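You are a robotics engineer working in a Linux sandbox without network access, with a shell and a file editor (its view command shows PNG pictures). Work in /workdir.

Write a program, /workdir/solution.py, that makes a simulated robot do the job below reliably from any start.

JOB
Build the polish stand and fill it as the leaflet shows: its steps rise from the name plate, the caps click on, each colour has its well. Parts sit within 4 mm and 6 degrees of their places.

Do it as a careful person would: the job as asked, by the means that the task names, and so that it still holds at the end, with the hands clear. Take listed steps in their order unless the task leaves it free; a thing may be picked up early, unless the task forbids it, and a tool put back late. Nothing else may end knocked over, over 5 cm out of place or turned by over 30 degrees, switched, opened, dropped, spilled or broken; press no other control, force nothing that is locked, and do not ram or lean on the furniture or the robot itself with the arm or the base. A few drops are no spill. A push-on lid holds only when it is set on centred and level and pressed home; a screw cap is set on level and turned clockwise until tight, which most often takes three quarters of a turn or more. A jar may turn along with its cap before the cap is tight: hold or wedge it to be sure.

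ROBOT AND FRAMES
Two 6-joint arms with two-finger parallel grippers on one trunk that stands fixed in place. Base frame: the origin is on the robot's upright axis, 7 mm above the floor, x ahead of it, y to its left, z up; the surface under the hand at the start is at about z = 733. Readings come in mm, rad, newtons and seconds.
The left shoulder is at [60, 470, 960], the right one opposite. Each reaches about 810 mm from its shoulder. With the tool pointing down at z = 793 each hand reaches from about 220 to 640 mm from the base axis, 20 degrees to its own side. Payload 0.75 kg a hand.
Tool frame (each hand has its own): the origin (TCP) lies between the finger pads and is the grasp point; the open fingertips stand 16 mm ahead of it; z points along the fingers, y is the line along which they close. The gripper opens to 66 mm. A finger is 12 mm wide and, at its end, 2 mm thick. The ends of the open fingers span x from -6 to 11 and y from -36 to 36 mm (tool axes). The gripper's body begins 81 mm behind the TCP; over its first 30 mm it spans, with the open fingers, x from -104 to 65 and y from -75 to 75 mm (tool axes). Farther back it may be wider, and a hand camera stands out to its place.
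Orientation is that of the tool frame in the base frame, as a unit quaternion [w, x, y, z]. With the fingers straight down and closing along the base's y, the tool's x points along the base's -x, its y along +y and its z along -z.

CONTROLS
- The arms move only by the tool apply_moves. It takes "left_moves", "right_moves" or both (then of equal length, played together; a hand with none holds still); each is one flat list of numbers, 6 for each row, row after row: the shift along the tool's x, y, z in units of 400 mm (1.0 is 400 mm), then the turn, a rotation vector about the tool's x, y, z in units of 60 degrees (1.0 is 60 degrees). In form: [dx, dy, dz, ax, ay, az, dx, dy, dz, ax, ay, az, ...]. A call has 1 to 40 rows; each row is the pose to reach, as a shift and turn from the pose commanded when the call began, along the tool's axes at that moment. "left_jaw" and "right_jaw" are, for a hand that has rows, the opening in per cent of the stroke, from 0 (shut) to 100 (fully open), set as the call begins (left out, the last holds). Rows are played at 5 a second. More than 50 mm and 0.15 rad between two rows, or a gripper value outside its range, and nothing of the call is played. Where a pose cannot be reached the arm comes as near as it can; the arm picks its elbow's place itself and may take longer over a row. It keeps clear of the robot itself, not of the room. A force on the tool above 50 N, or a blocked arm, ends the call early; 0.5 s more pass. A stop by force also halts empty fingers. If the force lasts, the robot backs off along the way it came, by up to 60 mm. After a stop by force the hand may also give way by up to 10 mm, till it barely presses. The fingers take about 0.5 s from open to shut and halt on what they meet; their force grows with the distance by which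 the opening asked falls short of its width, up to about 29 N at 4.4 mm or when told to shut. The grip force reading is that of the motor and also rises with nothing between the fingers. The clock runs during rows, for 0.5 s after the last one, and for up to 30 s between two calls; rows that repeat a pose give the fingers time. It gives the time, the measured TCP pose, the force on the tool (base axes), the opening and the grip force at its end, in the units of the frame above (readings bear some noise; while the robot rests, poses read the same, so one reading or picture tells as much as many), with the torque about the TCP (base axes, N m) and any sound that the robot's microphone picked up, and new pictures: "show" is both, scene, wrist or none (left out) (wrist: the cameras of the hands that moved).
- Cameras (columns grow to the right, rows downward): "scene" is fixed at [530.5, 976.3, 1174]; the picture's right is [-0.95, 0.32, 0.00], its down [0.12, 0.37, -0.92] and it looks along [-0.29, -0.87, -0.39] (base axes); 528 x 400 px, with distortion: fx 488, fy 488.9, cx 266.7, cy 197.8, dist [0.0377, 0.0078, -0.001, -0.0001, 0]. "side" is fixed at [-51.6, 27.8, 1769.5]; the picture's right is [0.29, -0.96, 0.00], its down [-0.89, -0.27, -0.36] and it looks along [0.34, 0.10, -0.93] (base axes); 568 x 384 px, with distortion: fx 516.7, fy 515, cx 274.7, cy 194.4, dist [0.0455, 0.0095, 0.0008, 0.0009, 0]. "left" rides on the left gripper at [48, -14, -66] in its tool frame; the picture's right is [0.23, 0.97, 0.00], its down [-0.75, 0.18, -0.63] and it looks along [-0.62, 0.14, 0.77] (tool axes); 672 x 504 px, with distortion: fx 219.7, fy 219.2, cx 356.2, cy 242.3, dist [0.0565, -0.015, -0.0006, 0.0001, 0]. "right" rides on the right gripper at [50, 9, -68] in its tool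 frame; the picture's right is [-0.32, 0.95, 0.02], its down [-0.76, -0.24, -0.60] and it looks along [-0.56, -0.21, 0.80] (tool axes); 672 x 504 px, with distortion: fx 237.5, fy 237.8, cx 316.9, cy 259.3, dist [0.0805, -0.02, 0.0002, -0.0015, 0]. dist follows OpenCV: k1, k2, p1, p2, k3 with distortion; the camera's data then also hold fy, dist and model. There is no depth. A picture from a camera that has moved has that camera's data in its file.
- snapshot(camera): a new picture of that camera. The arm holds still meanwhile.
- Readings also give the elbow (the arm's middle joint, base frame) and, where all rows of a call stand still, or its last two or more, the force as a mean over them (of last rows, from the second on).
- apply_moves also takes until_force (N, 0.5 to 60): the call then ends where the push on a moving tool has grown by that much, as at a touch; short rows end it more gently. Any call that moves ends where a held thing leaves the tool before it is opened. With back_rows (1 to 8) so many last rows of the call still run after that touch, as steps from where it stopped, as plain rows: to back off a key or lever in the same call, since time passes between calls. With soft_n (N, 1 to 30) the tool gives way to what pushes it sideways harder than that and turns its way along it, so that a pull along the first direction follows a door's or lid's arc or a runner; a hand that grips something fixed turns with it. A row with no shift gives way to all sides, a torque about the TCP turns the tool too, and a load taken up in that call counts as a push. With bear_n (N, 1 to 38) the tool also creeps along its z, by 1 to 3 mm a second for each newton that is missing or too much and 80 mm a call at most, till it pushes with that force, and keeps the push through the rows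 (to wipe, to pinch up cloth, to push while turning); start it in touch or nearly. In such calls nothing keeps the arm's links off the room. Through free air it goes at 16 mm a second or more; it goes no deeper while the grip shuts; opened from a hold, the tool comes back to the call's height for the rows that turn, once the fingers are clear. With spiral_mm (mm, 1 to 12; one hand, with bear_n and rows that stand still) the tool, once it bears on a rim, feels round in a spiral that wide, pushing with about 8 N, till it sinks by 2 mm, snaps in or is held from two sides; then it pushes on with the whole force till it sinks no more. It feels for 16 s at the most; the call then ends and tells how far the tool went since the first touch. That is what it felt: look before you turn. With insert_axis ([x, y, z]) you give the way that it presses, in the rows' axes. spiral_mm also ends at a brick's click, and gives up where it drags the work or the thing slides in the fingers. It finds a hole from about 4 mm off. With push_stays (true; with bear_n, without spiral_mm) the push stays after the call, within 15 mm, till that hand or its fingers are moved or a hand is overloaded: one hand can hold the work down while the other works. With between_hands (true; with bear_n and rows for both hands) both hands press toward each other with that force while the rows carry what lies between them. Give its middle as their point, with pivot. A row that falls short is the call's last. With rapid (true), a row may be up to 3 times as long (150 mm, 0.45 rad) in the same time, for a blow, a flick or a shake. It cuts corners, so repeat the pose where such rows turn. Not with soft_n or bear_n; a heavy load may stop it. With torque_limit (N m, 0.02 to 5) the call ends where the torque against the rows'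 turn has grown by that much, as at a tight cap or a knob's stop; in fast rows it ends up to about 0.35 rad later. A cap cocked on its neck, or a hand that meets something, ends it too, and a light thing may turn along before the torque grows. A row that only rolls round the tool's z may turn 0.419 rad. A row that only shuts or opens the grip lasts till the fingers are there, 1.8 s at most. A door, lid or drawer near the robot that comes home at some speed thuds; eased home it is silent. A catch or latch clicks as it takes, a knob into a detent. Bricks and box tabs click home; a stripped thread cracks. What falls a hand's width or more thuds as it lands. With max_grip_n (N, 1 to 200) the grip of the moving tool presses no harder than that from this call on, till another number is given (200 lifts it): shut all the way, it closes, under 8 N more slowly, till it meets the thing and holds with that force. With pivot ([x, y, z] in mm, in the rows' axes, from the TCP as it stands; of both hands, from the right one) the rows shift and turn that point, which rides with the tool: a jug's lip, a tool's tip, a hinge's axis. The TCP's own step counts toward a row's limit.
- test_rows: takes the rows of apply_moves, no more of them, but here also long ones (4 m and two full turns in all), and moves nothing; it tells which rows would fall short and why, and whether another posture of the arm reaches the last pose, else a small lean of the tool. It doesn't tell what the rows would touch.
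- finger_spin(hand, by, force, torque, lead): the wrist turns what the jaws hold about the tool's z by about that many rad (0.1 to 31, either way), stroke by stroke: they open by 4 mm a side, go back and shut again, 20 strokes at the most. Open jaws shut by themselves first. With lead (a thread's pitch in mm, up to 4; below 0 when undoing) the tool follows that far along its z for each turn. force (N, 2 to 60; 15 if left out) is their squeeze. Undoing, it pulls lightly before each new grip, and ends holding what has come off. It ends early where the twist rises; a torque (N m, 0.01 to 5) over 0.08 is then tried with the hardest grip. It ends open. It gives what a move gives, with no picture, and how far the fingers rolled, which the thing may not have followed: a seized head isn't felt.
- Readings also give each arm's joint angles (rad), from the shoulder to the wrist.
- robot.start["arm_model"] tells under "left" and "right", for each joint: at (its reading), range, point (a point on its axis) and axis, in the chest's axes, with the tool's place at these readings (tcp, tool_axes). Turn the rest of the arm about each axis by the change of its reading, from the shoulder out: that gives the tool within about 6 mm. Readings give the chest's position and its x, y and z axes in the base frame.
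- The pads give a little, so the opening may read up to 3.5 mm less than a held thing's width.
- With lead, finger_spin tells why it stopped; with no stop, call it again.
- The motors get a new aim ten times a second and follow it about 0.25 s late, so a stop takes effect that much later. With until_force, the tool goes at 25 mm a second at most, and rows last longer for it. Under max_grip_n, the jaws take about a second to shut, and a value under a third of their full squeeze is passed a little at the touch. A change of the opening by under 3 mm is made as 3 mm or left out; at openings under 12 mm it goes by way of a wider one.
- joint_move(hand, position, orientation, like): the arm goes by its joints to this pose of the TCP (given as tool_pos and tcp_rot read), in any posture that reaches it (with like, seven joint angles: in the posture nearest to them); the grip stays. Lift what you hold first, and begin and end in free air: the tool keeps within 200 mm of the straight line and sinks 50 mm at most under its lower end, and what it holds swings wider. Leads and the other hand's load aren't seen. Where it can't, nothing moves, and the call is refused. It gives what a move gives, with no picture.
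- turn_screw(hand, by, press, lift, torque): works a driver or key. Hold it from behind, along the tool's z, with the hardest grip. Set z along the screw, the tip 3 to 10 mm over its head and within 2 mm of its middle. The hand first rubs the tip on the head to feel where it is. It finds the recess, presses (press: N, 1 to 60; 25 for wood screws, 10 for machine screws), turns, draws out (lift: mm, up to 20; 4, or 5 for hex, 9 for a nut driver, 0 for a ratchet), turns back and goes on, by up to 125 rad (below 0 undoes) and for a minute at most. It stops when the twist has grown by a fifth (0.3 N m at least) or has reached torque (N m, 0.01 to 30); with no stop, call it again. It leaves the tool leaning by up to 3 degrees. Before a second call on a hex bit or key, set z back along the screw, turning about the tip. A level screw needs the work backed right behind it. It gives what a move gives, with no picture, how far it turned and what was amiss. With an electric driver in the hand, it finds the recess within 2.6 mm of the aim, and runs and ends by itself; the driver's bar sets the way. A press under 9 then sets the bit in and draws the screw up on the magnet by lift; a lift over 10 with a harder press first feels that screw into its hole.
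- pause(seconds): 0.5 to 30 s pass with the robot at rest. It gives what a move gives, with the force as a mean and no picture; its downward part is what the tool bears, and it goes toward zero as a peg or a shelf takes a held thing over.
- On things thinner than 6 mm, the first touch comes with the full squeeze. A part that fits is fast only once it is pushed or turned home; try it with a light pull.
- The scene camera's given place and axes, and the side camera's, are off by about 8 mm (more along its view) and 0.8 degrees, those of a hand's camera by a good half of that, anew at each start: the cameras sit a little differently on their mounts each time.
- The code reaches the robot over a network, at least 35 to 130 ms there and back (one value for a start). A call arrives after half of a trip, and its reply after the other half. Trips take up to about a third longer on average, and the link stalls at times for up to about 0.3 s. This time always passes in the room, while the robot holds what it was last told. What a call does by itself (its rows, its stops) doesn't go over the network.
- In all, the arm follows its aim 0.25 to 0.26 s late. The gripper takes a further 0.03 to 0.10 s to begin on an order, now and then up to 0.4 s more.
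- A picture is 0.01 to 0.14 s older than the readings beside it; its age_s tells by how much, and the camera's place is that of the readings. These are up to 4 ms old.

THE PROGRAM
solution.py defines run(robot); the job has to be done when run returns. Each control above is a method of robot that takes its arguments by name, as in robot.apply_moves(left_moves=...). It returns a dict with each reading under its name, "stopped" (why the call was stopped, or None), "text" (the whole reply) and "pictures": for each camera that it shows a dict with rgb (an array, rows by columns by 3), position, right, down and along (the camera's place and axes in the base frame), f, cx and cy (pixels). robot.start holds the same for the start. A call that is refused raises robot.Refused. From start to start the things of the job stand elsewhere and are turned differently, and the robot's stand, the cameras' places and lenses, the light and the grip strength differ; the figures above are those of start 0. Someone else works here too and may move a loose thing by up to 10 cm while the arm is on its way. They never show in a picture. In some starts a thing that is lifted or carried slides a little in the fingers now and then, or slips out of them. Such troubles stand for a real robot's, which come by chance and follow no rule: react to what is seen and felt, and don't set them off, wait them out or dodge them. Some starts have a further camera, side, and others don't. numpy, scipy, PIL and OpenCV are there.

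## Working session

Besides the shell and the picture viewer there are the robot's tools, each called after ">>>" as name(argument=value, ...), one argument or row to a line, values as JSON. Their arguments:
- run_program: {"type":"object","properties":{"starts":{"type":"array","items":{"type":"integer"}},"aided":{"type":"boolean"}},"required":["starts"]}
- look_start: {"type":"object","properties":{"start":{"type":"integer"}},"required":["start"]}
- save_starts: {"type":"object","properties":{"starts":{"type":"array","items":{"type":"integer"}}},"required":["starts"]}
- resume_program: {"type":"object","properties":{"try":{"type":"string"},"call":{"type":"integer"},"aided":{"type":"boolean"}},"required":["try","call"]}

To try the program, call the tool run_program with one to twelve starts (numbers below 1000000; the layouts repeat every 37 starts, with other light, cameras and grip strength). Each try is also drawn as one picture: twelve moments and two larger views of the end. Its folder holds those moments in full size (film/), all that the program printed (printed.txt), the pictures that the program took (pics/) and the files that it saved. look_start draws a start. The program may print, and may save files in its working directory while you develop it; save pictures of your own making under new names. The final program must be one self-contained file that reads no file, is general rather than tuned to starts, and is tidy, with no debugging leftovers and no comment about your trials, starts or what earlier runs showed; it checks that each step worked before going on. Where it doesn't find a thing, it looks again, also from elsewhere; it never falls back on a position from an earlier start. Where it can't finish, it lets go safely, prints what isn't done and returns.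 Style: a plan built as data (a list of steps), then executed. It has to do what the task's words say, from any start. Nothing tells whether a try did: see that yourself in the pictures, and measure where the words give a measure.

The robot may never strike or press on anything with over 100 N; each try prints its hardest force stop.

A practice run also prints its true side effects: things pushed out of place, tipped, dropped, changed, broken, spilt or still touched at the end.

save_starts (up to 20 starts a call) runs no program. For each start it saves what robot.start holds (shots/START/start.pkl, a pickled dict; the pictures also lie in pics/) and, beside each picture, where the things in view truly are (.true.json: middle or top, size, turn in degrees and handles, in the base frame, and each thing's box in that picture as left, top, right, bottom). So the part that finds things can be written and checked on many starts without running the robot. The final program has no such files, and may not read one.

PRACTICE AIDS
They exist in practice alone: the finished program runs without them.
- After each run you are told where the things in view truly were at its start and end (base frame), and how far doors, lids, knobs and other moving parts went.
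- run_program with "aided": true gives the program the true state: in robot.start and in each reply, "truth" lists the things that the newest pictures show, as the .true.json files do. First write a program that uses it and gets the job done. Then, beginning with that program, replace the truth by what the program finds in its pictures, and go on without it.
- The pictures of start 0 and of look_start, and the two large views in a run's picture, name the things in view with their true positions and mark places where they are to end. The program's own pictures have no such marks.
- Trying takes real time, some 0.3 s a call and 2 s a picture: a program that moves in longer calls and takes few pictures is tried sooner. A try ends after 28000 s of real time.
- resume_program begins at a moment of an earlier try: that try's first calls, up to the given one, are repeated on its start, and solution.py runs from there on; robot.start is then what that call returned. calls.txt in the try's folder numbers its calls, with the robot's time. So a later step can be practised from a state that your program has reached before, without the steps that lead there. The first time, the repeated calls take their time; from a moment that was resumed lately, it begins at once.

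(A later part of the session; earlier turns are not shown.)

```bash
cd /workdir && cat src/30_views.py src/32_fit.py
```

```text
# ---------------------------------------------------------------- pictures and self-calibration

# Expected size of an arm's unknown errors: six joint offsets, six joint gains and the shift
# and turn of its camera on the bracket.
ERROR_SIZE = np.r_[np.radians([0.7, 0.7, 0.7, 3, 1.2, 1.5]), [0.003] + [0.006] * 4 + [0.001],
                   [4.0] * 3, [0.007] * 3]
MID_POSTURE = np.array([0, 0.5, 1.2, 0, 1.4, 0])
VIEW_SLACK = np.array([0.35] * 3 + [0.0009] * 3)
LENS_LIMIT = 3.0
SIFT_SHIFT = 0.25
LOOKS = ("anything", "copper", "bamboo", "dark", "edge")


class View:
    """A hand camera's picture, with the readings that went with it."""

    def __init__(self, arm, picture):
        self.arm, self.angles, self.opening = arm, arm.angles, arm.opening
        self.rgb = np.ascontiguousarray(picture["rgb"], np.uint8)
        axes = np.array([picture["right"], picture["down"], picture["along"]]).T
        self.read = frame(picture["position"], Rotation.from_matrix(axes).as_matrix())
        self.read_tool = arm.read
        self.focal = np.array([picture["f"], picture.get("fy", picture["f"])])
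        self.centre = np.array([picture["cx"], picture["cy"]])
        self.lens = np.array(picture.get("dist", np.zeros(5)), float)
        self.extra = np.zeros(6)
        self.locate()

    def locate(self):
        """Work out the true poses of camera and tool from the arm's present calibration."""
        correction = self.arm.correction(self.angles)
        self.tool = correction @ self.read_tool
        self.mounted = correction @ self.read @ nudge(np.eye(4), self.arm.errors[12:])
        self.pose = nudge(self.mounted, self.extra)
        self.eye = origin(self.pose)

    def project(self, points):
        """Pixels of points; those behind or far beside the camera land outside the picture."""
        local = (points - self.eye) @ self.pose[:3, :3]
        depth = np.maximum(local[..., 2], 1e-3)
        x, y = local[..., 0] / depth, local[..., 1] / depth
        shrink = np.minimum(1, 6 / np.maximum(np.hypot(x, y), 1))
        x, y = x * shrink, y * shrink
        r = np.minimum(x * x + y * y, LENS_LIMIT)
        k1, k2, p1, p2, k3 = self.lens
        radial = 1 + r * (k1 + r * (k2 + r * k3))
        bent = np.stack([x * radial + 2 * p1 * x * y + p2 * (r + 2 * x * x),
                         y * radial + p1 * (r + 2 * y * y) + 2 * p2 * x * y], -1)
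        return bent * self.focal + self.centre

    def bearings(self, pixels):
        """Unit directions of pixels in the camera's axes."""
        flat = ((np.asarray(pixels, float) - self.centre) / self.focal).reshape(-1, 1, 2)
        flat = cv2.undistortPointsIter(flat, np.eye(3), self.lens, None, None, (3, 20, 1e-6))[:, 0]
        return unit(np.c_[flat, np.ones(len(flat))])

    def rays(self, pixels):
        return self.bearings(pixels) @ self.pose[:3, :3].T

    def clear(self, margin):
        """A mask of the pixels that lie so far from the fingers and from the picture's rim."""
        mask = np.ones(self.rgb.shape[:2], np.uint8)
        for finger in fingers(self.opening):
            corners = self.project(carry(self.tool, finger)).astype(np.int32)
            cv2.fillConvexPoly(mask, cv2.convexHull(corners), 0)
        return cv2.erode(mask, np.ones((2 * margin + 1,) * 2), borderValue=0)

    @cached_property
    def classes(self):
        """For each pixel, one bit for each of the LOOKS."""
        colours = cv2.GaussianBlur(self.rgb.astype(np.float32), (0, 0), 0.7) / self.arm.white
        red, yellow = np.moveaxis(-np.diff(np.log(colours + 8)), 2, 0)
        bright = np.maximum(np.maximum(colours[..., 0], colours[..., 1]), colours[..., 2])
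        copper = (red > 0.1) & (red < 0.55) & (yellow > -0.03) & (yellow < red + 0.03) & (bright > 70)
        bamboo = (red > 0) & (yellow > 0.15) & (yellow > red - 0.03)
        dark = (bright < 85) & (abs(red) < 0.17) & (abs(yellow) < 0.17)
        edge = cv2.morphologyEx(np.log(bright + 10), cv2.MORPH_GRADIENT, np.ones((5, 5))) > 0.12
        return (self.clear(4) * (1 + 2 * copper + 4 * bamboo + 8 * dark + 16 * edge)).astype(np.uint8)

    def mask(self, look):
        return self.classes >> LOOKS.index(look) & 1

    def shows(self, look, pixels):
        """1 where pixels have the look, -1 where they have not and 0 where nothing is to be seen."""
        pixels = np.clip(pixels + 0.5, 0, np.array(self.classes.shape[::-1]) - 1).astype(int)
        bits = self.classes[pixels[..., 1], pixels[..., 0]].astype(np.int8)
        return 2 * (bits >> LOOKS.index(look) & 1) - (bits & 1)

    def colours(self, points):
        """White-balanced colours at points (rows, columns, 3); NaN where they are out of sight."""
        pixels = self.project(points).astype(np.float32)
        colours = cv2.remap(self.rgb, pixels, None, cv2.INTER_LINEAR) / self.arm.white
        colours[self.shows("anything", pixels) == 0] = np.nan
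        return colours

    def find_features(self):
        sift = cv2.SIFT_create(contrastThreshold=0.015)
        keys, codes = sift.detectAndCompute(cv2.cvtColor(self.rgb, cv2.COLOR_RGB2GRAY), self.clear(12))
        if len(keys) < 10:
            return False
        best = np.argsort([-key.response for key in keys])[:900]
        self.spots = self.bearings([np.subtract(keys[k].pt, SIFT_SHIFT) for k in best])
        self.codes = codes[best].astype(np.uint8)
        return True


def white_of(views):
    """A camera's colour cast; most of what it sees is white or grey."""
    pixels = np.concatenate([view.rgb[::6, ::6].reshape(-1, 3) for view in views])
    logs = np.log(pixels[(pixels.max(1) < 225) & (pixels.min(1) > 30)] + 1.0)
    return np.exp(np.median(logs - logs.mean(1, keepdims=True), 0)).astype(np.float32)


def nearest_views(views, point, count=8):
    """The views that show a point largest."""
    showing = [view for view in views if view.shows("anything", view.project(point)) > 0]
    return sorted(showing, key=lambda view: norm(view.eye - point) / view.focal[0])[:count]


def root_codes(view):
    codes = view.codes.astype(np.float32)
    return np.sqrt(codes / np.maximum(codes.sum(1, keepdims=True), 1))


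class Calibration:
    """Finds the arms' errors from features that several of their pictures share."""

    def __init__(self, arms):
        self.arms, self.views = arms, []
        self.pairs, self.spots = np.zeros((0, 2), int), np.zeros((0, 2, 3))

    def add(self, view, partners=None):
        if not view.find_features():
            return
        codes, rows = root_codes(view), np.arange(len(view.spots))
        for index in range(len(self.views)) if partners is None else partners:
            other = self.views[index]
            likeness = codes @ root_codes(other).T
            mate = likeness.argmax(1)
            best = likeness[rows, mate]
            mutual = likeness.max(0)[mate] == best
            likeness[rows, mate] = 0
            doubt = (1 - best) / np.maximum(1 - likeness.max(1), 1e-6)
            good = np.flatnonzero(mutual & (doubt < 0.55))
            if len(good) >= 8:
                good = good[np.linspace(0, len(good) - 1, min(len(good), 50)).astype(int)]
                self.pairs = np.r_[self.pairs, [[len(self.views), index]] * len(good)]
                self.spots = np.r_[self.spots, np.stack([view.spots[good], other.spots[mate[good]]], 1)]
        self.views.append(view)

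    def rays(self):
        """Start and direction of the first and of the second ray of each match."""
        poses = np.array([view.pose for view in self.views])[self.pairs]
        ways = dot(poses[..., :3, :3], self.spots[..., None, :])
        return origin(poses[:, 0]), ways[:, 0], origin(poses[:, 1]), ways[:, 1]

    def misses(self):
        """By what angle the two rays of each match miss, and how that changes with both poses."""
        first, a, second, b = self.rays()
        span = second - first
        turn_a, turn_b = np.cross(a, np.cross(b, span)), np.cross(b, np.cross(span, a))
        size = np.sqrt(dot(turn_a, turn_a) + dot(turn_b, turn_b)) + 5
        normal = np.cross(a, b)
        shift = normal - unit(span) * dot(normal, unit(span))[:, None]
        return dot(span, normal) / size, np.c_[-shift, turn_a, shift, turn_b] / size[:, None]

    def sensitivity(self):
        """How every view's pose changes with the arms' errors."""
        table = np.zeros((len(self.views), 6, len(self.arms), len(ERROR_SIZE)))
        for block, view in zip(table, self.views):
            joints = view.arm.linkage.rates(view.arm.true_angles(view.angles), view.eye)
            block[:, self.arms.index(view.arm)] = np.c_[
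                joints, joints * (view.angles - MID_POSTURE), np.kron(np.eye(2), view.pose[:3, :3])]
        return table.reshape(6 * len(self.views), -1)

    def solve(self, gates):
        """Robust Gauss-Newton steps, one for each gate; gives the number of matches that agree."""
        count = len(self.views)
        columns = (self.pairs[:, :, None] * 6 + np.arange(6)).ravel()
        prior = np.r_[np.tile(ERROR_SIZE, len(self.arms)), np.tile(VIEW_SLACK, count)] ** -2
        for gate in gates:
            miss, slope = self.misses()
            weight = 1 / (1 + (miss / gate) ** 2) / max(gate, 0.002)
            rows = csr_matrix(((slope * weight[:, None]).ravel(), columns, np.arange(len(miss) + 1) * 12),
                              (len(miss), 6 * count))
            curve, pull = (rows.T @ rows).toarray(), rows.T @ (miss * weight)
            link = self.sensitivity()
            mixed = link.T @ curve
            now = np.concatenate([arm.errors for arm in self.arms] + [view.extra for view in self.views])
            now = now - np.linalg.solve(np.block([[mixed @ link, mixed], [mixed.T, curve]]) + np.diag(prior),
                                        np.r_[link.T @ pull, pull] + prior * now)
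            for arm, errors in zip(self.arms, now[:-6 * count].reshape(len(self.arms), -1)):
                arm.errors = errors
            for view, extra in zip(self.views, now[-6 * count:].reshape(-1, 6)):
                view.extra = extra
                view.locate()
        return int(np.sum(abs(self.misses()[0]) < 0.002))
# ---------------------------------------------------------------- fitting a part to pictures

SIGHT = np.r_[1.5, 3.5, np.arange(7, 170, 6)]
ACROSS = np.arange(-15, 16)


def hidden(points, eye, others, margin=-0.3):
    """Which points other parts hide from the eye."""
    rays = points[:, None] + unit(eye - points)[:, None] * SIGHT[:, None]
    covered = np.zeros(len(points), bool)
    for other in others:
        near = np.flatnonzero(norm(rays[:, ::3] - other.middle, axis=2).min(1) < other.kind.extent + 12)
        if len(near):
            covered[near] |= other.distance(rays[near]).min(1) < margin
    return covered


def outline(part, view, others=()):
    """Visible points of a part's outline (in its own axes), their outward way in the picture
    and the piece that each belongs to."""
    points, tangents, owners = [], [], []
    for number, piece in enumerate(part.kind.pieces):
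        if piece.look is None:
            continue
        pixels = view.project(part.point(piece.corners)).astype(np.float32)
        order = cv2.convexHull(pixels, returnPoints=False)[:, 0]
        order = np.r_[order, order[0]]
        length = np.r_[0, np.cumsum(norm(np.diff(pixels[order], axis=0), axis=1))]
        if cv2.contourArea(pixels[order]) <= 0.9 * length[-1]:
            continue
        count = int(np.clip(length[-1] / 4, 10, 70))
        marks = np.interp((np.arange(count) + 0.5) / count * length[-1], length, np.arange(len(order)))
        start, end = piece.corners[order[marks.astype(int)]], piece.corners[order[marks.astype(int) + 1]]
        points.extend(start + (end - start) * (marks % 1)[:, None])
        tangents.extend(unit(end - start))
        owners.extend([number] * count)
    points, tangents, owners = np.reshape(points, (-1, 3)), np.reshape(tangents, (-1, 3)), np.array(owners, int)
    pixels = view.project(part.point(points))
    keep = np.flatnonzero(view.shows("anything", pixels) > 0)
    rays = points[keep, None] + unit(part.local(view.eye) - points[keep])[:, None] * SIGHT[:, None]
    looks = np.array([piece.look for piece in part.kind.pieces])[owners[keep]]
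    covered = hidden(part.point(points[keep]), view.eye, others)
    for number, piece in enumerate(part.kind.pieces):
        if piece.solid:
            seam = (looks == piece.look) & (piece.distance(points[keep]) < 0.5)
            covered |= (owners[keep] != number) & (seam | (piece.distance(rays).min(1) < -0.1))
    keep = keep[~covered]
    along = unit(view.project(part.point(points[keep] + 0.2 * tangents[keep])) - pixels[keep])
    return points[keep], along[:, ::-1] * [1, -1], owners[keep]


def edges_across(view, pixels, outward, stride, looks):
    """Places (pixels outward) and strengths (0 to 1) of the edges that cross short lines."""
    line = pixels[:, None] + (outward * stride[:, None])[:, None] * ACROSS[:, None]
    aside = (outward[:, ::-1] * [1, -1])[:, None]
    colours = sum(cv2.remap(view.rgb, (line + k * aside).astype(np.float32), None, cv2.INTER_LINEAR)
                  .astype(np.float32) for k in (-0.8, 0, 0.8)) / 3
    change = (2 * (colours[:, 1:-3] - colours[:, 3:-1]) + colours[:, :-4] - colours[:, 4:]) / 3
    size = norm(change, axis=2)
    before, peak, after = size[:, :-2], size[:, 1:-1], size[:, 2:]
    lighter = change[:, 1:-1].sum(2) > 0
    warmth = np.log((colours[..., 0] + 8) / (colours[..., 2] + 8))
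    warmer = warmth[:, :-6] - warmth[:, 6:] > 0.015
    looks = looks[:, None]
    fitting = np.select([looks == "dark", looks == "light", looks == "plain"], [~lighter, lighter, True], warmer)
    fitting &= (peak >= before) & (peak > after) & (view.shows("anything", line[:, 3:-3]) > 0)
    fine = np.clip((after - before) / np.maximum(2 * (2 * peak - before - after), 1e-6), -0.5, 0.5)
    return (ACROSS[3:-3] + fine) * stride[:, None], fitting * peak ** 2 / (peak ** 2 + 20 ** 2), 1 - 2.0 * lighter


def gather_edges(part, views, axes, reach, others):
    """For each outline point: the edges near it, the pixels to a mm there, its piece, and how
    it moves when the part shifts, turns (both in the given axes) and grows."""
    found = []
    looks = np.array([piece.look for piece in part.kind.pieces])
    for view in views:
        local, outward, owners = outline(part, view, others)
        if len(local):
            points = part.point(local)
            pixels = view.project(points)
            slope = np.stack([dot(view.project(points + 0.1 * axis) - pixels, outward) / 0.1
                              for axis in axes[:3, :3].T], 1)
            grow = dot(slope, (points - origin(part.pose)) @ axes[:3, :3])
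            zoom = norm(slope, axis=1)
            found.append(edges_across(view, pixels, outward, np.maximum(0.55, reach * zoom / 12), looks[owners])
                         + (zoom, owners, np.c_[slope, np.cross(carry(inverse(axes), points), slope), grow]))
    return [np.concatenate(column) for column in zip(*found)]


def fit(part, views, play, reaches=(6, 2), axes=None, growth=0.0, others=()):
    """The part, moved so that its outline lies on the pictures' edges.

    `play` is how far it is likely to be off along and about the axes. The result's `support`
    is the share of its visible outline that has an edge, and `seen` is how much was visible.
    """
    axes = frame(part.middle) if axes is None else axes
    spread = np.r_[play, growth, 0.3]
    result, total = part.at(part.pose), np.zeros(8)
    for reach in reaches:
        found = gather_edges(result, views, axes, reach, others)
        if not found:
            return part.at(part.pose)
        place, strength, glare, zoom, owners, moves = found
        start = total[:7].copy()
        for blur in np.geomspace(reach / 2, max(reach / 10, 0.3), 8):
            miss = place - (moves @ ((total[:7] - start) * spread[:7]))[:, None] - glare * total[7] * spread[7]
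            width = np.maximum(blur * zoom, 0.6)
            belief = strength * np.exp(-0.5 * (miss / width[:, None]) ** 2)
            belief *= strength / (belief.sum(1, keepdims=True) + 0.1)
            weight = belief.sum(1) + 1e-9
            rows = np.c_[moves, dot(belief, glare) / weight] * spread
            weighted = rows.T * weight / (0.6 + width ** 2)
            total += np.linalg.solve(weighted @ rows + np.eye(8), weighted @ (dot(belief, miss) / weight) - total)
        step = (total[:7] - start) * spread[:7]
        result.pose = axes @ nudge(np.eye(4), step[:6]) @ inverse(axes) @ result.pose
        result.scale *= 1 + step[6]
    backing = (strength * (abs(miss) < np.maximum(0.6 * zoom, 0.9)[:, None])).max(1)
    result.support, result.seen = backing.mean(), len(backing)
    result.backing = np.array([backing[owners == k].sum() / max(np.sum(owners == k), 8)
                               for k in range(len(part.kind.pieces))])
    return result
```

```bash
cd /workdir && cat src/34_find.py src/36_chart.py
```

```text
# ---------------------------------------------------------------- finding parts

FREE = (8, 8, 8, 0.2, 0.2, 0.2)
MAP_PITCH = 4
MAP = grid(np.arange(150, 900, MAP_PITCH), np.arange(-640, 900, MAP_PITCH), [0])[:, :, 0]


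def vote(views, look, points):
    """From -1 to 1: how well the views agree that points have a look. Near views count more."""
    total, weight = 0, 0.1
    for view in views:
        shown = view.shows(look, view.project(points))
        shown = shown * np.minimum(300 / norm(points - view.eye, axis=-1), 1) ** 2
        total, weight = total + shown, weight + abs(shown)
    return total / weight


def brightness(views, points, normal=Z):
    """Log brightness at a grid of points, each view taken against its own mean."""
    total, weight = 0, 0.1
    for view in views:
        level = np.log(view.colours(points).sum(2) + 30)
        level -= np.log(view.rgb[::8, ::8].sum(2) + 30).mean()
        steep = np.isfinite(level) * (unit(view.eye - points) @ normal) ** 4
        total, weight = total + np.nan_to_num(level) * steep, weight + steep
    return total / weight


def pattern_places(picture, pieces, count, yaws=np.radians(np.arange(-90, 90, 5))):
    """The level poses on the MAP at which pieces stand out best from their surroundings."""
    cells = int(norm(pieces[0].half[:2]) + 16) // MAP_PITCH
    patch = grid(*[np.arange(-cells, cells + 1) * MAP_PITCH] * 2, [0])[:, :, 0]
    scores = []
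    for yaw in yaws:
        kernel = 0
        for piece in pieces:
            gap = piece.distance(patch @ turn("z", yaw)[:3, :3] + Z * piece.middle[2])
            inside, around = gap <= 0, (gap > 0) & (gap < 12)
            kernel += (inside / inside.sum() - around / around.sum()) * (-1 if piece.look == "dark" else 1)
        scores.append(cv2.filter2D(picture.astype(np.float32), -1, kernel, borderType=cv2.BORDER_CONSTANT))
    best, which = np.max(scores, 0), np.argmax(scores, 0)
    peaks = sorted(zip(*np.nonzero(best == maximum_filter(best, 15))), key=lambda cell: -best[cell])
    return [(best[cell], frame(MAP[cell]) @ turn("z", yaws[which[cell]])) for cell in peaks[:count]]


def crossings(starts, ways, other_starts, other_ways):
    """Where pairs of rays come closest, how close, and the sine of the angle between them."""
    normal = np.cross(ways, other_ways)
    square = np.maximum(dot(normal, normal), 1e-9)
    span = other_starts - starts
    first = starts + ways * (dot(np.cross(span, other_ways), normal) / square)[..., None]
    second = other_starts + other_ways * (dot(np.cross(span, ways), normal) / square)[..., None]
    return (first + second) / 2, norm(first - second, axis=-1), np.sqrt(square)


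def blob_rays(view, look):
    depth = cv2.distanceTransform(view.mask(look), cv2.DIST_L2, 3)
    core = (depth > 1.2) & (depth > 0.7 * cv2.dilate(depth, np.ones((13, 13))))
    _, _, sizes, centres = cv2.connectedComponentsWithStats(core.astype(np.uint8))
    rays = view.rays(centres[np.argsort(-sizes[:, cv2.CC_STAT_AREA])])[1:]
    return rays[rays[:, 2] < -0.15][:60]


def spots(views, look, low, high):
    """Middles of small things of a look between two heights, the best attested first."""
    rays = [blob_rays(view, look) for view in views]
    points = [np.zeros((0, 3))]
    for k, view in enumerate(views):
        for other, other_rays in zip(views[:k], rays):
            point, miss, sine = crossings(view.eye, rays[k][:, None], other.eye, other_rays[None])
            inside = ((point > MAP[0, 0] + Z * low) & (point < MAP[-1, -1] + Z * high)).all(-1)
            points.append(point[inside & (miss < 3) & (sine > 0.15)])
    points = np.concatenate(points)
    points = points[vote(views, look, points) > 0]
    tree = cKDTree(points)
    left, found = np.ones(len(points), bool), []
    for k in np.argsort(-tree.query_ball_point(points, 3, return_length=True)):
        if left[k]:
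            found.append(points[tree.query_ball_point(points[k], 4)].mean(0))
            left[tree.query_ball_point(found[-1], 11)] = False
    return found


def best_fit(guesses, views, others, play=FREE, reach=7):
    """Fit every guess roughly, and then the best of them closely."""
    near = nearest_views(views, guesses[0].middle, 10)
    best = max((fit(guess, near[:6], play, (reach,), others=others) for guess in guesses),
               key=lambda part: part.support)
    return fit(best, near, play, (reach / 2, 2), others=others)


def apart(point, others, gap=3):
    return all(other.distance(point) > gap for other in others)


def find_base(views):
    places = []
    for height in range(740, 790, 10):
        picture = brightness(views, MAP + Z * height)
        places += [(score, raised(pose, height - BASE.height))
                   for score, pose in pattern_places(picture, BASE.pieces[1:], 2)]
    for _, pose in sorted(places, key=lambda place: -place[0]):
        base = fit(Part(BASE, pose), nearest_views(views, origin(pose), 16), FREE, (12, 6, 3, 2), growth=0.03)
        if base.backing[1:].min() > 0.4:
            return base
    return None


def find_leaflet(calibration, floor):
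    """The sloping plane that holds most features, slid along itself till the chart is in its place."""
    points, miss, sine = crossings(*calibration.rays())
    points = points[(miss < 1) & (sine > 0.15) & (points[:, 2] > floor + 25) & (abs(points[:, 0] - 700) < 300)]
    trios = np.random.default_rng(0).choice(points, (500, 3))
    normals = unit(np.cross(trios[:, 1] - trios[:, 0], trios[:, 2] - trios[:, 0]))
    on = abs(normals @ points.T - dot(normals, trios[:, 0])[:, None]) < 2
    points = points[on[np.argmax(on.sum(1) * (abs(abs(normals[:, 2]) - 0.5) < 0.3))]]
    normal = np.linalg.eigh(np.cov(points.T))[1][:, 0]
    normal *= np.sign(normal[2])
    plane = frame(points.mean(0), np.roll(upright_axes(normal), -1, 1))
    plane = plane @ frame(Y * ((floor - plane[2, 3]) / plane[2, 1] + 158))
    strip = grid(np.arange(-300, 500, 2), CHART[1] + np.arange(-30, 31, 5), [0])[:, :, 0]
    level = np.quantile(brightness(nearest_views(calibration.views, origin(plane), 12), carry(plane, strip),
                                   normal), 0.9, axis=1)
    score = np.convolve(level, np.repeat([1 / 12, -1 / 45, 1 / 12], [6, 45, 6]), "valid")
    guess = Part(LEAFLET, plane @ frame(X * (strip[28 + score.argmax(), 0, 0] - CHART[0])))
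    chart = guess.pose @ frame(np.r_[CHART, 0])
    leaflet = fit(guess, nearest_views(calibration.views, origin(chart)), (5, 5, 0.5, 0, 0, 0), axes=chart)
    return leaflet if leaflet.backing[1] > 0.4 else None


def find_basins(views, mat, known):
    rim = BASIN.pieces[1]
    band = [slab(look, (0, 0), rim.half[:2] + width, 0, radius=rim.radius + width)
            for look, width in (("light", 5), ("dark", -7))]
    picture = vote(views, "edge", MAP + Z * (mat.lowest + BASIN.height))
    guesses = [Part(BASIN, raised(pose, mat.lowest)) for way in mat.pose[:3, :2].T
               for _, pose in pattern_places(picture, band, 12, [heading(way)])]
    fits = [fit(guess, views, (8, 8, 3, 0, 0, 0.05), (16, 8, 4, 2), growth=0.01)
            for guess in guesses if apart(guess.middle, known + [mat], 130)]
    return sorted((basin for basin in fits if basin.support > 0.55 and basin.seen > 100),
                  key=lambda basin: -basin.support)


def find_shelves(views, mat, known):
    picture = np.maximum(vote(views, "bamboo", MAP + Z * (mat.middle[2] + 10)), -0.6)
    for score, pose in pattern_places(picture, SHELF.pieces[:1], 8):
        guess = Part(SHELF, raised(pose, mat.middle[2] - 2), mat.scale)
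        if score > 0.4 and apart(guess.middle, known):
            shelf = best_fit([guess], views, known, reach=12)
            if shelf.support > 0.5:
                yield shelf


def find_sides(views, mat, known):
    floor = mat.lowest
    pegs = [peg for peg in spots(views, "copper", floor, floor + 135) if apart(peg, known)][:40]
    low_peg, high_peg = (SIDE.pieces[k].middle * mat.scale for k in (-3, -1))
    own = frame((low_peg + high_peg) / 2, upright_axes(high_peg - low_peg))
    for high in sorted(pegs, key=lambda peg: -peg[2]):
        for low in pegs:
            middle = (low + high) / 2
            if (abs(norm(high - low) - norm(high_peg - low_peg)) > 7 or vote(views, "copper", middle) < -0.5
                    or not (apart(high, known) and apart(low, known))):
                continue
            poses = frame(middle, upright_axes(high - low)) @ turn("x", np.arange(4) * np.pi / 2) @ inverse(own)
            guesses = [Part(SIDE, pose, mat.scale) for pose in poses]
            guesses = [guess for guess in guesses if -8 < guess.lowest - floor < 32 and guess.up[2] > -0.3]
            if guesses:
                side = best_fit(guesses, views, known)
                if side.support > 0.45 and side.backing[-3:].min() > 0.3:
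                    yield side


def hollowness(cap, views, others):
    """Above zero if the end that should be open shows a hole, below if it is plain, zero if unseen."""
    total, weight = 0, 0.02
    points = cap.point(np.r_[[0 * Z], circle(1.5, 6), circle(2.8, 8), circle(5, 8)])
    for view in nearest_views(views, cap.middle, 12):
        level = np.log(view.colours(points[None])[0].sum(1) + 20)
        if np.isfinite(level).all() and not hidden(points, view.eye, others).any():
            facing = max(unit(cap.middle - view.eye) @ cap.up - 0.5, 0) * (200 / norm(view.eye - cap.middle)) ** 2
            total, weight = total + facing * (min(np.ptp(level), 0.8) - 0.5), weight + facing
    return total / weight


def with_hole_found(cap, views, others):
    other_way = cap.at(cap.pose @ frame(Z * CAP.height * cap.scale) @ turn("x", np.pi))
    cap.note = [hollowness(part, views, others) for part in (cap, other_way)]  #dev
    if hollowness(other_way, views, others) > hollowness(cap, views, others):
        cap.pose = other_way.pose
    return cap


def find_caps(views, mat, known):
    def standing_out(point):
        return (vote(views, "copper", point + circle(4, 8)).mean()
                - np.quantile(vote(views, "copper", point + circle(15)), 0.85))

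    lying = turn("z", np.arange(4) * np.pi / 4) @ turn("y", np.pi / 2)
    points = [point for point in spots(views, "copper", mat.lowest, mat.lowest + 38) if apart(point, known, 4)]
    caps = []
    for point in sorted(points, key=standing_out, reverse=True)[:12]:
        for turns, doubt in (([np.eye(4)], 0), (lying, 0.1)):
            guesses = [Part(CAP, pose, mat.scale) for pose in frame(point) @ turns @ frame(-Z * CAP.height / 2)]
            cap = best_fit(guesses, views, known, (4, 4, 4, 0.02, 0.02, 0.3), 5)
            cap.support -= doubt
            if cap.support > 0.3 and standing_out(cap.middle) > 0.4 and apart(cap.middle, known, 4.5):
                caps.append(cap)
    for cap in sorted(caps, key=lambda cap: -cap.support):
        if apart(cap.middle, [part for part in known if part.kind is CAP], 7):
            yield with_hole_found(cap, views, known)


def find_bottles(views, mat, known):
    floor = mat.lowest
    leans = np.radians(np.r_[[(0, 0)], combinations(np.arange(0, 360, 20), [55, 72, 90])])
    turns = turn("z", leans[:, 0]) @ turn("y", leans[:, 1]) @ frame(-BOTTLE.pieces[1].middle * mat.scale)
    axis = np.outer([15, 25, 41, 47, 56, 62], Z)
    for point in spots(views, "dark", floor + 5, floor + 90):
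        guesses = [Part(BOTTLE, pose, mat.scale) for pose in frame(point) @ turns] if apart(point, known) else []
        guesses = [guess for guess in guesses if -9 < guess.lowest - floor < (32 if guess.up[2] > 0.9 else 22)]
        if not guesses:
            continue
        dark = vote(views, "dark", np.array([guess.point(axis) for guess in guesses])) @ [-1, -1, 1, 1, 1, 1] / 6
        guesses = [guesses[k] for k in np.argsort(-dark)[:8] if dark[k] > max(dark.max() - 0.3, 0.1)]
        if guesses:
            bottle = best_fit(guesses, views, known)
            if bottle.support > 0.5 and bottle.backing[1] > 0.5:
                yield bottle


FINDERS = {BASIN: find_basins, SHELF: find_shelves, BOTTLE: find_bottles, SIDE: find_sides, CAP: find_caps}


def find_parts(kind, count, views, mat, known):
    """Up to so many parts of a kind that are not known yet."""
    known, found = list(known), []
    for part in FINDERS[kind](views, mat, known) if count > 0 else ():
        if apart(part.middle, known):
            known.append(part)
            found.append(part)
            if len(found) == count:
                break
    return found
# ---------------------------------------------------------------- which colour goes where

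def tint(views, points, others):
    """Redness, yellowness and lightness at those of some points that are in sight; else NaN."""
    samples = [np.zeros((0, 3))]
    for view in nearest_views(views, points.mean(0), 16):
        if sum(map(len, samples)) < 3 * len(points):
            colours = view.colours(points[None])[0]
            samples.append(colours[np.isfinite(colours[:, 0]) & ~hidden(points, view.eye, others, 1)])
    if sum(map(len, samples)) < 5:
        return np.full(3, np.nan)
    red, green, blue = np.log(np.concatenate(samples) + 8).T
    return np.median([red - green, green - blue, (red + green + blue) / 9], 1)


def bottle_tint(views, bottle, others):
    """The colour of the shoulder and of the flank that faces each camera."""
    tints = []
    for view in nearest_views(views, bottle.middle):
        facing = turn("z", heading(bottle.local(view.eye)) + np.linspace(-1, 1, 7))
        points = carry(facing, [(13.8, 0, 26.5), (13.4, 0, 29), (12.5, 0, 31.5)]).reshape(-1, 3)
        tints.append(tint([view], bottle.point(points), others))
    tints = [found for found in tints if np.isfinite(found[0])]
    return np.median(tints, 0) if tints else np.full(3, np.nan)


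def chart_tints(views, leaflet, others):
    """The chart's nine colours, row by row from the top and from the left."""
    return np.array([tint(views, leaflet.point(np.r_[ring, 0] + circle(5.5)), others) for ring in RINGS])


def match_tints(wells, bottles):
    """For each well the number of the bottle with its colour. Print is paler than polish."""
    wells, bottles = (tints - np.nanmean(tints, 0) for tints in (wells, bottles))
    gaps = norm(wells[:, None] / np.nanstd(wells) - bottles / np.nanstd(bottles), axis=2)
    return dict(zip(*linear_sum_assignment(np.nan_to_num(gaps) ** 2)))
```

```bash
cd /workdir && cat src/40_arm.py src/50_plan.py src/55_scene.py src/60_worker.py
```

```text
# ---------------------------------------------------------------- moving an arm

STROKE = 66.0
ROW_SHIFT, ROW_TURN, MOST_ROWS = 45.0, 0.135, 40
SAG = np.radians([0, 1.25, 0.45, 0, -0.05, 0])
FRICTION = np.radians([0.12, 0.9, 0.45, 0.15, 0.35, 0.2])
TURNING_ROUND = 0.001


class Arm:
    """One arm. Poses given to it are true ones; `aim` holds the joint angles last commanded."""

    def __init__(self, robot, name):
        self.robot, self.name = robot, name
        self.linkage = Linkage(robot.start["arm_model"][name], np.array(robot.start["chest position"]))
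        self.outward = np.sign(self.linkage.shoulder[1])
        self.errors = np.zeros(len(ERROR_SIZE))
        self.aim, self.white = None, np.ones(3, np.float32)
        self.load = self.held = None
        self.park = pointing((330, 470 * self.outward, 1060))
        self.note(robot.start)
        self.bracket = inverse(self.read) @ self.view.read

    def note(self, reply):
        quaternion = np.roll(reply[self.name + "_tcp_rot"], -1)
        self.read = frame(reply[self.name + "_tool_pos"], Rotation.from_quat(quaternion).as_matrix())
        self.angles = np.array(reply[self.name + "_joint angles"])[MOVING] * self.linkage.signs
        self.opening = reply[self.name + "_opening"]
        self.force = np.array(reply[self.name + "_force"])
        self.text = reply["text"]
        if self.name in reply.get("pictures", {}):
            self.view = View(self, reply["pictures"][self.name])

    def true_angles(self, angles):
        return angles + self.errors[:6] + self.errors[6:12] * (angles - MID_POSTURE)

    def motor_angles(self, angles):
        return MID_POSTURE + (angles - self.errors[:6] - MID_POSTURE) / (1 + self.errors[6:12])

    def correction(self, angles):
        return self.linkage.tool(self.true_angles(angles)) @ inverse(self.linkage.tool(angles))

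    @property
    def tool(self):
        return self.correction(self.angles) @ self.read

    @property
    def mount(self):
        """The camera's pose in the tool's axes."""
        return self.bracket @ nudge(np.eye(4), self.errors[12:])

    def lead(self, angles, way):
        """How far the aim has to be ahead of joints that move this way (-1 to 1 for each)."""
        reach = norm((origin(self.linkage.links(angles)[3]) - self.linkage.shoulder)[..., :2], axis=-1)
        load = np.ones(np.shape(angles))
        load[..., 1] = reach / 520
        return FRICTION * (0.4 + 0.6 * load) * way - SAG * load

    def hold(self):
        """Command the arm to where it is; after a stop that is the only way to know its aim."""
        aim = self.linkage.angles(self.read) + self.lead(self.angles, 0)
        pose = self.linkage.tool(aim)
        like = np.zeros(7)
        like[MOVING] = self.angles * self.linkage.signs
        self.note(self.robot.joint_move(
            hand=self.name, position=origin(pose).tolist(), like=like.tolist(),
            orientation=np.roll(Rotation.from_matrix(pose[:3, :3]).as_quat(), 1).tolist()))
        self.aim, self.astray = aim, False

    def send(self, aims, opening=None, look=False, **options):
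        """Play joint aims, one row each unless they lie too far apart for that."""
        aims = [self.aim] + list(np.clip(aims, self.linkage.low, self.linkage.high))
        k = 1
        while k < len(aims):
            step = between(*self.linkage.tool(np.array(aims[k - 1:k + 1])))
            if norm(step[:3]) > 49 or norm(step[3:]) > 0.147:
                aims.insert(k, (aims[k - 1] + aims[k]) / 2)
            else:
                k += 1
        if opening is not None:
            options[self.name + "_jaw"] = float(np.clip(100 * opening / STROKE, 0, 100))
        for k in range(1, len(aims), MOST_ROWS):
            part = np.array(aims[k:k + MOST_ROWS])
            steps = between(np.eye(4), inverse(self.linkage.tool(self.aim)) @ self.linkage.tool(part))
            options[self.name + "_moves"] = (steps / np.repeat([400, np.pi / 3], 3)).ravel().tolist()
            if look and k + MOST_ROWS >= len(aims):
                options["show"] = "wrist"
            reply = self.robot.apply_moves(**options)
            self.aim = part[-1]
            self.note(reply)
            if reply["stopped"] or "bear_n" in options:
                self.aim, self.astray = self.linkage.angles(self.read), True
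            if reply["stopped"] and "bear_n" not in options:
                raise Trouble(f"the {self.name} arm was stopped: {reply['stopped']}")

    def follow(self, path, pace=ROW_SHIFT, **options):
        """Move along closely spaced true joint angles, at most `pace` mm in a row, easing out at the end."""
        poses = self.linkage.tool(path)
        steps = between(poses[:-1], poses[1:])
        cost = np.r_[0, np.cumsum(np.maximum(norm(steps[:, :3], axis=1) / pace,
                                             norm(steps[:, 3:], axis=1) / ROW_TURN) + 1e-9)]
        ease = min(0.3, cost[-1] / 3)
        marks = np.r_[np.linspace(0, cost[-1] - ease, int(cost[-1] - ease) + 2), cost[-1]]
        path = np.array([np.interp(marks, cost, joint) for joint in self.motor_angles(path).T]).T
        trail, aims = path[0], []
        for angles in path[1:]:
            trail = np.clip(trail, angles - TURNING_ROUND, angles + TURNING_ROUND)
            aims.append(angles + self.lead(angles, (angles - trail) / TURNING_ROUND))
        self.send(aims + aims[-1:], **options)
        LAGS.append((self.robot.n, self.name, path[-1], (path[-1] - trail) / TURNING_ROUND, self.aim, self.linkage.angles(self.read), path[-1] - path[-3 if len(path) > 2 else 0], self.load and self.load.kind.name))  #dev

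    def path(self, first, second):
        return np.clip(self.linkage.angles(straight(first, second)), self.linkage.low, self.linkage.high)

    def line(self, pose, **options):
        self.follow(self.path(self.tool, pose), **options)

    def sweep(self, pose, **options):
        """Move along a straight line, turning the hand as the joints would turn it."""
        start = self.tool
        turned = self.linkage.tool(np.linspace(*self.linkage.angles(np.array([start, pose])), 25))
        self.follow(self.linkage.angles(frame(np.linspace(origin(start), origin(pose), 25), turned[:, :3, :3])),
                    **options)

    def shift(self, step, rows=1, **options):
        """Move by a small step, taking up the slack of joints that have to turn round for it."""
        now = self.linkage.angles(self.read)
        change = self.linkage.angles(nudge(self.read, step)) - now
        taut = now + self.lead(now, 0.8 * np.sign(change))
        slack = np.maximum((taut - self.aim) * np.sign(change), 0) * np.tanh(change / 0.002)
        self.send(np.linspace(self.aim + slack, self.aim + slack + change, rows + 1)[1:], **options)

    def settle(self, pose, tolerance, attempts=6):
        """Work off what friction leaves of the way to a pose."""
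        for _ in range(attempts):
            step = between(self.tool, pose)
            print("      settle", step * [1, 1, 1, 57.3, 57.3, 57.3])  #dev
            if norm(step * [1, 1, 0.7, 40, 40, 40]) < tolerance:
                break
            self.shift(step)

    def ease(self):
        """Take the strain off the joints, so that the hand stays put when it lets go."""
        self.send([self.linkage.angles(self.read) + self.lead(self.angles, 0)])

    def bear(self, force, **options):
        """Press straight down."""
        self.stay(3, bear_n=force, insert_axis=(-Z @ self.tool[:3, :3]).tolist(), **options)

    def stay(self, rows=1, **options):
        self.send([self.aim] * rows, **options)

    def look(self):
        self.stay(look=True)
        return self.view
# ---------------------------------------------------------------- planning grips and ways

ROOMY = 30.0
PLAY_IN_JAWS = 12.0


class Grip:
    """A way to hold a part: by what point, how deep behind the fingertips, and how the hand is turned."""

    def __init__(self, point, width, depth, yaw, lean, spin, cost):
        self.point, self.width, self.cost = np.array(point, float), width, cost
        self.pad = np.array([4, 0, 16 - depth])
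        self.turned = pointing((0, 0, 0), yaw, lean, spin)

    def pose(self, scale):
        """The tool's pose in the part's axes."""
        return frame(self.point * scale) @ self.turned @ frame(-self.pad)


def depth_for(drop, lean):
    """The depth at which a leaning fingertip's corner reaches so far below the gripped point."""
    lean = np.radians(abs((lean + 45) % 90 - 45))
    return (drop - 6 * np.sin(lean)) / np.cos(lean)


def awkward(lean):
    return 0.3 * (lean / 45) ** 2


def list_grips():
    grips = {SIDE: [], SHELF: [], CAP: [], BOTTLE: []}
    for spin in (0, 180):
        for lean in range(-45, 46, 15):
            grips[SIDE] += [Grip((8, 0, 48), 8, 10, 0, lean, spin, awkward(lean)),
                            Grip((36, 0, 72), 8, 10, 0, lean, spin, awkward(lean) + 0.1)]
            grips[SHELF] += [Grip((0, y, z), 42, depth_for(4.5, lean), 90, lean, spin,
                                  awkward(lean) + awkward(y) + z / 10 - 0.65) for y in (0, 25, 50) for z in (6.5, 9)]
        for lean in (-45, -30, 30, 45):
            grips[SIDE].append(Grip((STEP, 0, 76), STEP, 7, 90, lean, spin, awkward(lean) + 0.3))
        for lean in range(0, 181, 15):
            grips[CAP].append(Grip((0, 0, 6.2), 15.2, depth_for(4.7, lean), 0, lean, spin,
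                                   awkward((lean + 45) % 90 - 45)))
            if lean <= 120:
                grips[BOTTLE].append(Grip((0, 0, 55 - lean / 12), 15.5, 9, 0, lean, spin, awkward(min(lean, 45))))
            if 45 <= lean <= 135:
                grips[BOTTLE] += [Grip((0, 0, 17), 27.5, depth_for(drop, lean), 0, lean, spin, cost)
                                  for drop, cost in ((9, 0.3), (5, 0.5))]
    return grips


GRIPS = list_grips()


def clearance(points, obstacles, enough=ROOMY):
    """How far each point is from the nearest obstacle, up to what is enough."""
    flat = points.reshape(-1, 3)
    x, y, z = flat.T.copy()
    gaps = np.full(len(flat), float(enough))
    for obstacle in obstacles:
        corners = obstacle.point(obstacle.kind.corners)
        low, high = corners.min(0) - enough, corners.max(0) + enough
        near = np.flatnonzero((z < high[2]) & (y > low[1]) & (y < high[1]) & (x > low[0]) & (x < high[0]))
        if len(near):
            gaps[near] = np.minimum(gaps[near], obstacle.distance(flat[near]))
    return gaps.reshape(points.shape[:-1])


def strain(arm, tools):
    """The cost of tool poses for the joints; infinite where they, or a short lift, are out of reach."""
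    slack = np.min([arm.linkage.slack(arm.motor_angles(arm.linkage.angles(raised(tools, lift))))
                    for lift in (0, 30)], 0)
    return np.where(slack > 0.03, 4 * np.maximum(0.45 - slack, 0) ** 2, np.inf)


def tightness(arm, tools, opening, obstacles):
    """The cost of coming down to tool poses among obstacles; infinite where the hand would touch."""
    hand = hand_points(opening, arm.mount)
    wanted = np.interp(hand[:, 2], (-72, -10), (14, 5))
    points = carry(tools, hand) + np.outer(hand[:, 2] > 0, 4 * Z)
    gaps = clearance(points + np.multiply.outer([0, 18, 40], Z)[:, None, None], obstacles, 14)
    room = (gaps / wanted).min((0, 2))
    return np.where(room > 0.25, 3 * np.maximum(1 - room, 0) ** 2, np.inf)


class Hop:
    """One carry: the part is gripped in the pose `start` and let go in the pose `end`."""

    def __init__(self, arm, grip, start, end, last):
        self.arm, self.grip, self.start, self.end, self.last = arm, grip, start, end, last


def cheapest_route(costs, tolls, goals):
    """Pose and grip numbers by turns, from pose 0 to one of the goals; None if there is no way."""
    totals = np.r_[0, np.full(len(costs) - 1, np.inf)]
    routes = [[0]] * len(costs)
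    for _ in range(4):
        holding = totals[:, None] + costs
        sources = holding.argmin(0)
        arriving = holding.min(0) + costs + tolls[:, None]
        routes = [routes[sources[grip]] + [grip, pose] if arriving[pose, grip] < totals[pose] else routes[pose]
                  for pose, grip in enumerate(arriving.argmin(1))]
        totals = np.minimum(totals, arriving.min(1))
    goal = min(goals, key=lambda pose: totals[pose])
    cheapest_route.total = totals[goal]  #dev
    return routes[goal] if np.isfinite(totals[goal]) else None


def plan_hops(part, goals, rests, arms, obstacles, doubts):
    """The best carries that bring a part into one of the goal poses, by way of resting poses if need be.

    Goals and rests are (pose, cost). Room for the hand is checked only for grips that a best route uses.
    """
    stations = [(part.levelled(), 0)] + goals + rests
    poses = np.array([pose for pose, _ in stations])[:, None] @ part.kind.spins
    tolls = 1.0 + np.array([cost for _, cost in stations])
    holds = [(arm, grip) for arm in arms for grip in GRIPS[part.kind]]
    costs = np.full((len(poses), len(holds), len(part.kind.spins)), np.inf)
    for k, (arm, grip) in enumerate(holds):
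        tools = poses @ grip.pose(part.scale)
        sound = (tools[..., 2, 2] < -0.2) & (abs(tools[..., 2, 1]) < 0.52)
        hand = hand_points(grip.width * part.scale + PLAY_IN_JAWS, arm.mount)
        if sound.any() and part.distance(carry(part.pose @ grip.pose(part.scale), hand)).min() > 4.5:
            tools = tools[sound]
            costs[:, k][sound] = (grip.cost + strain(arm, tools) + 2 * tools[:, 2, 1] ** 2
                                  + 0.3 * (1 + tools[:, 2, 2]) + doubts(arm, tools))
    checked = set()
    while route := cheapest_route(costs.min(2), tolls, range(1, 1 + len(goals))):
        uses = {(route[k + side], route[k]) for k in range(1, len(route), 2) for side in (-1, 1)}
        if uses <= checked:
            ends = [[poses[pose, costs[pose, hold].argmin()] for pose in (first, second)]
                    for first, hold, second in zip(route[::2], route[1::2], route[2::2])]
            return [Hop(*holds[hold], *pair, pair is ends[-1]) for hold, pair in zip(route[1::2], ends)]
        for pose, hold in uses - checked:
            (arm, grip), spins = holds[hold], np.isfinite(costs[pose, hold])
            costs[pose, hold, spins] += tightness(
                arm, poses[pose, spins] @ grip.pose(part.scale), grip.width * part.scale + PLAY_IN_JAWS, obstacles)
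        checked |= uses
    return []
# ---------------------------------------------------------------- what is known of the table

COUNTS = {SHELF: 3, BOTTLE: 9, SIDE: 2, CAP: 6}
SEAT = BASE.height - TAB


class Scene:
    """The base with its surroundings, and the parts."""

    def __init__(self, base, leaflet):
        self.base, self.leaflet, self.parts = base, leaflet, []
        self.table, self.mat, self.rack = (Part(kind, base.pose, base.scale) for kind in (TABLE, MAT, RACK))
        self.fixtures = [base, self.rack, leaflet, Part(PLATFORM, np.eye(4))]

    def others(self, *parts):
        """All that stands on the table and the mat, but for these parts."""
        return [other for other in self.fixtures + self.parts if other not in parts]

    def obstacles(self, *parts):
        return self.others(*parts) + [self.table, self.mat]

    def all(self, kind):
        return [part for part in self.parts if part.kind is kind]

    def rests(self, part):
        """Free poses on the mat or the bare base where a part can be put down, with their costs."""
        kind, scale = part.kind, part.scale
        if kind.round:
            lying = frame((-kind.height / 2 * scale, 0, kind.pieces[0].radius * scale)) @ turn("y", np.pi / 2)
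            stances = np.r_[[np.eye(4)], turn("z", np.arange(8) * np.pi / 4) @ lying]
        else:
            stances = turn("z", np.arange(12 // len(kind.spins)) * np.pi / 6)
        body = kind.box * scale
        found = []
        for ground, places in ((self.mat, combinations(np.arange(-120, 70, 20), np.arange(-280, 281, 20), [0])),
                               (self.base, combinations([0], [-40, 0, 40], [BASE.height]))):
            poses = (ground.pose @ frame(places * scale))[:, None] @ stances
            points = carry(poses, body[body[:, 2] < 30])
            top = ground.kind.pieces[0]
            rim = (top.half - abs(ground.local(points) - top.middle))[..., :2].min((2, 3))
            room = np.minimum(clearance(points, self.others(part, ground), 40).min(2), rim + 15)
            for stance in range(len(stances)):
                taken = []
                for k in np.argsort(-room[:, stance], kind="stable"):
                    if room[k, stance] > 10 and all(norm(places[k] - other) > 70 for other in taken):
                        taken.append(places[k])
                        found.append((poses[k, stance], 4 / room[k, stance] + norm(places[k]) / 2000))
        return found


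class Place:
    """Where a part goes: on points of the parts that carry it, sinking by `entry` once it has met them."""

    def __init__(self, base, anchors, entry):
        self.base, self.anchors, self.entry = base, anchors, entry * base.scale

    @property
    def pose(self):
        points = np.array([part.point(local) for part, local in self.anchors])
        pose = frame(points.mean(0), self.base.pose[:3, :3])
        return swing(pose, pose[:3, 1], points[0] - points[1]) if len(points) == 2 else pose
# ---------------------------------------------------------------- handling parts

# Where the left hand looks round from (x, y, z, yaw, tilt, spin); the right one mirrors it.
SURVEY = [(370, 470, 940, 90, 45, 0), (480, 390, 950, -80, -10, 155), (460, 540, 940, -20, 40, 150),
          (260, 200, 970, -90, 25, -100), (420, 150, 960, -130, 40, -115), (270, -80, 950, -95, 10, -90),
          (360, 140, 940, -105, -25, -45), (220, 380, 950, 50, 40, 130), (240, 420, 990, 10, 40, 100),
          (470, -20, 1010, -50, 40, 130), (470, -50, 930, -10, 45, -180), (480, 170, 960, 15, 35, -145),
          (480, 320, 950, 20, 25, -150), (480, 400, 1010, -45, 20, 110), (470, 460, 950, 75, -35, -175),
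          (360, 620, 1010, 25, 40, 95), (440, 620, 940, 25, -25, 65), (260, 620, 1010, 120, 5, 135)]
RESTING = (4, 4, 0.8, 0.01, 0.01, 0.08)
STEADY = (1.5, 1.5, 1, 0.004, 0.004, 0.01)
IN_JAWS = (2, 0.4, 2, 0.005, 0.05, 0.01)


class Worker:
    """Both arms, one at work at a time, and the scene that they work in."""

    def __init__(self, robot):
        self.arms = [Arm(robot, name) for name in ("left", "right")]
        self.calibration = Calibration(self.arms)
        self.scene = None

    def look_round(self):
        for arm in self.arms:
            arm.hold()
            arm.line(raised(arm.tool, arm.park[2, 3] - arm.tool[2, 3]))
            arm.sweep(arm.park)
        for arm in self.arms:
            views = []
            for x, y, z, yaw, tilt, spin in SURVEY * np.array([1, arm.outward] * 3):
                arm.sweep(pointing((x, y, z), yaw, tilt, spin), look=True)
                views.append(arm.view)
                self.calibration.add(arm.view)
            arm.sweep(arm.park)
            arm.white = white_of(views)
        self.calibration.solve([0.08, 0.04, 0.02, 0.01, 0.005, 0.003, 0.002, 0.002, 0.002])

    def take_stock(self):
        views = self.calibration.views
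        base = find_base(views)
        base.pose = base.pose @ turn("z", np.pi * (base.pose[0, 0] < 0))
        scene = self.scene = Scene(base, find_leaflet(self.calibration, Part(MAT, base.pose, base.scale).middle[2] - 10))
        scene.fixtures += find_parts(BASIN, 1, views, scene.mat, [base])
        for kind, count in COUNTS.items():
            scene.parts += find_parts(kind, count, views, scene.mat, scene.others())
        for part in scene.others(): print(desc(part))  #dev

    def travel(self, arm, goal, **options):
        """Go up, across and down to a pose, as low as the things on the table allow."""
        for other in self.arms:
            if other is not arm and goal is not arm.park and norm(origin(other.tool) - origin(other.park)) > 40:
                self.travel(other, other.park)
        if arm.astray:
            arm.hold()
        body = hand_points(max(arm.opening, options.get("opening", 0)), arm.mount)[::2]
        if arm.load:
            body = np.r_[body, arm.load.at(arm.held).point(arm.load.kind.box)]
        start, ways = arm.tool, []
        for height in max(start[2, 3], goal[2, 3]) + np.array([0, 30, 60, 100, 150, 200]):
            up = arm.path(start, raised(start, height - start[2, 3]))
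            down = arm.path(raised(goal, height - goal[2, 3]), goal)
            across = np.linspace(up[-1], down[0], 40)
            room = clearance(carry(arm.linkage.tool(across), body), self.scene.obstacles(arm.load)).min()
            ways.append((room - height / 30, np.r_[up, across, down]))
            if room >= ROOMY:
                break
        arm.follow(max(ways, key=lambda way: way[0])[1], **options)

    def refit(self, part, views, play, reaches=(4, 2)):
        """Bring a part's pose up to date; tells whether the part is there."""
        found = fit(part, views, play, reaches, others=self.scene.others(part))
        print("    refit", part.kind.name, between(part.pose, found.pose) * [1, 1, 1, 57.3, 57.3, 57.3], "%.2f" % found.support, found.seen)  #dev
        if found.support > 0.4:
            part.pose = found.pose
        return found.support > 0.4

    def refit_load(self, arm):
        """See how the part sits in the fingers."""
        part, tool = arm.load, arm.view.tool
        found = fit(part.at(tool @ arm.held), [arm.view], IN_JAWS, (5, 2.5, 1.5), tool @ frame((4, 0, 8)))
        print("    load", between(arm.held, inverse(tool) @ found.pose) * [1, 1, 1, 57.3, 57.3, 57.3], "%.2f" % found.support, found.seen)  #dev
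        part.pose, arm.held = found.pose, inverse(tool) @ found.pose

    def take(self, arm, part, grip):
        hold, width = grip.pose(part.scale), grip.width * part.scale
        rise = part.point(part.kind.corners)[:, 2].max() - part.point(grip.point)[2] + 30
        self.travel(arm, raised(part.pose @ hold, rise), opening=width + PLAY_IN_JAWS, look=True)
        views = [arm.view]
        if not self.refit(part, views, RESTING, (6, 2)):
            raise Trouble(f"the {part.kind.name} is not where it was")
        arm.line(raised(part.pose @ hold, 8), pace=12, look=True)
        self.refit(part, views + [arm.view], RESTING)
        arm.line(part.pose @ hold, pace=3)
        arm.stay(3, opening=0)
        print("    closed", arm.opening, between(part.pose @ hold, arm.tool) * [1, 1, 1, 57.3, 57.3, 57.3])  #dev
        if abs(arm.opening + 1.5 - width) > 4:
            raise Trouble(f"the fingers missed the {part.kind.name}")
        held = inverse(arm.tool) @ part.pose @ frame(grip.point * part.scale)
        held = swing(held, held[:3, :3] @ hold[:3, 1], Y)
        held[1, 3] = 0
        arm.load, arm.held = part, held @ frame(-grip.point * part.scale)
        arm.line(raised(arm.tool, 30), pace=8)
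```

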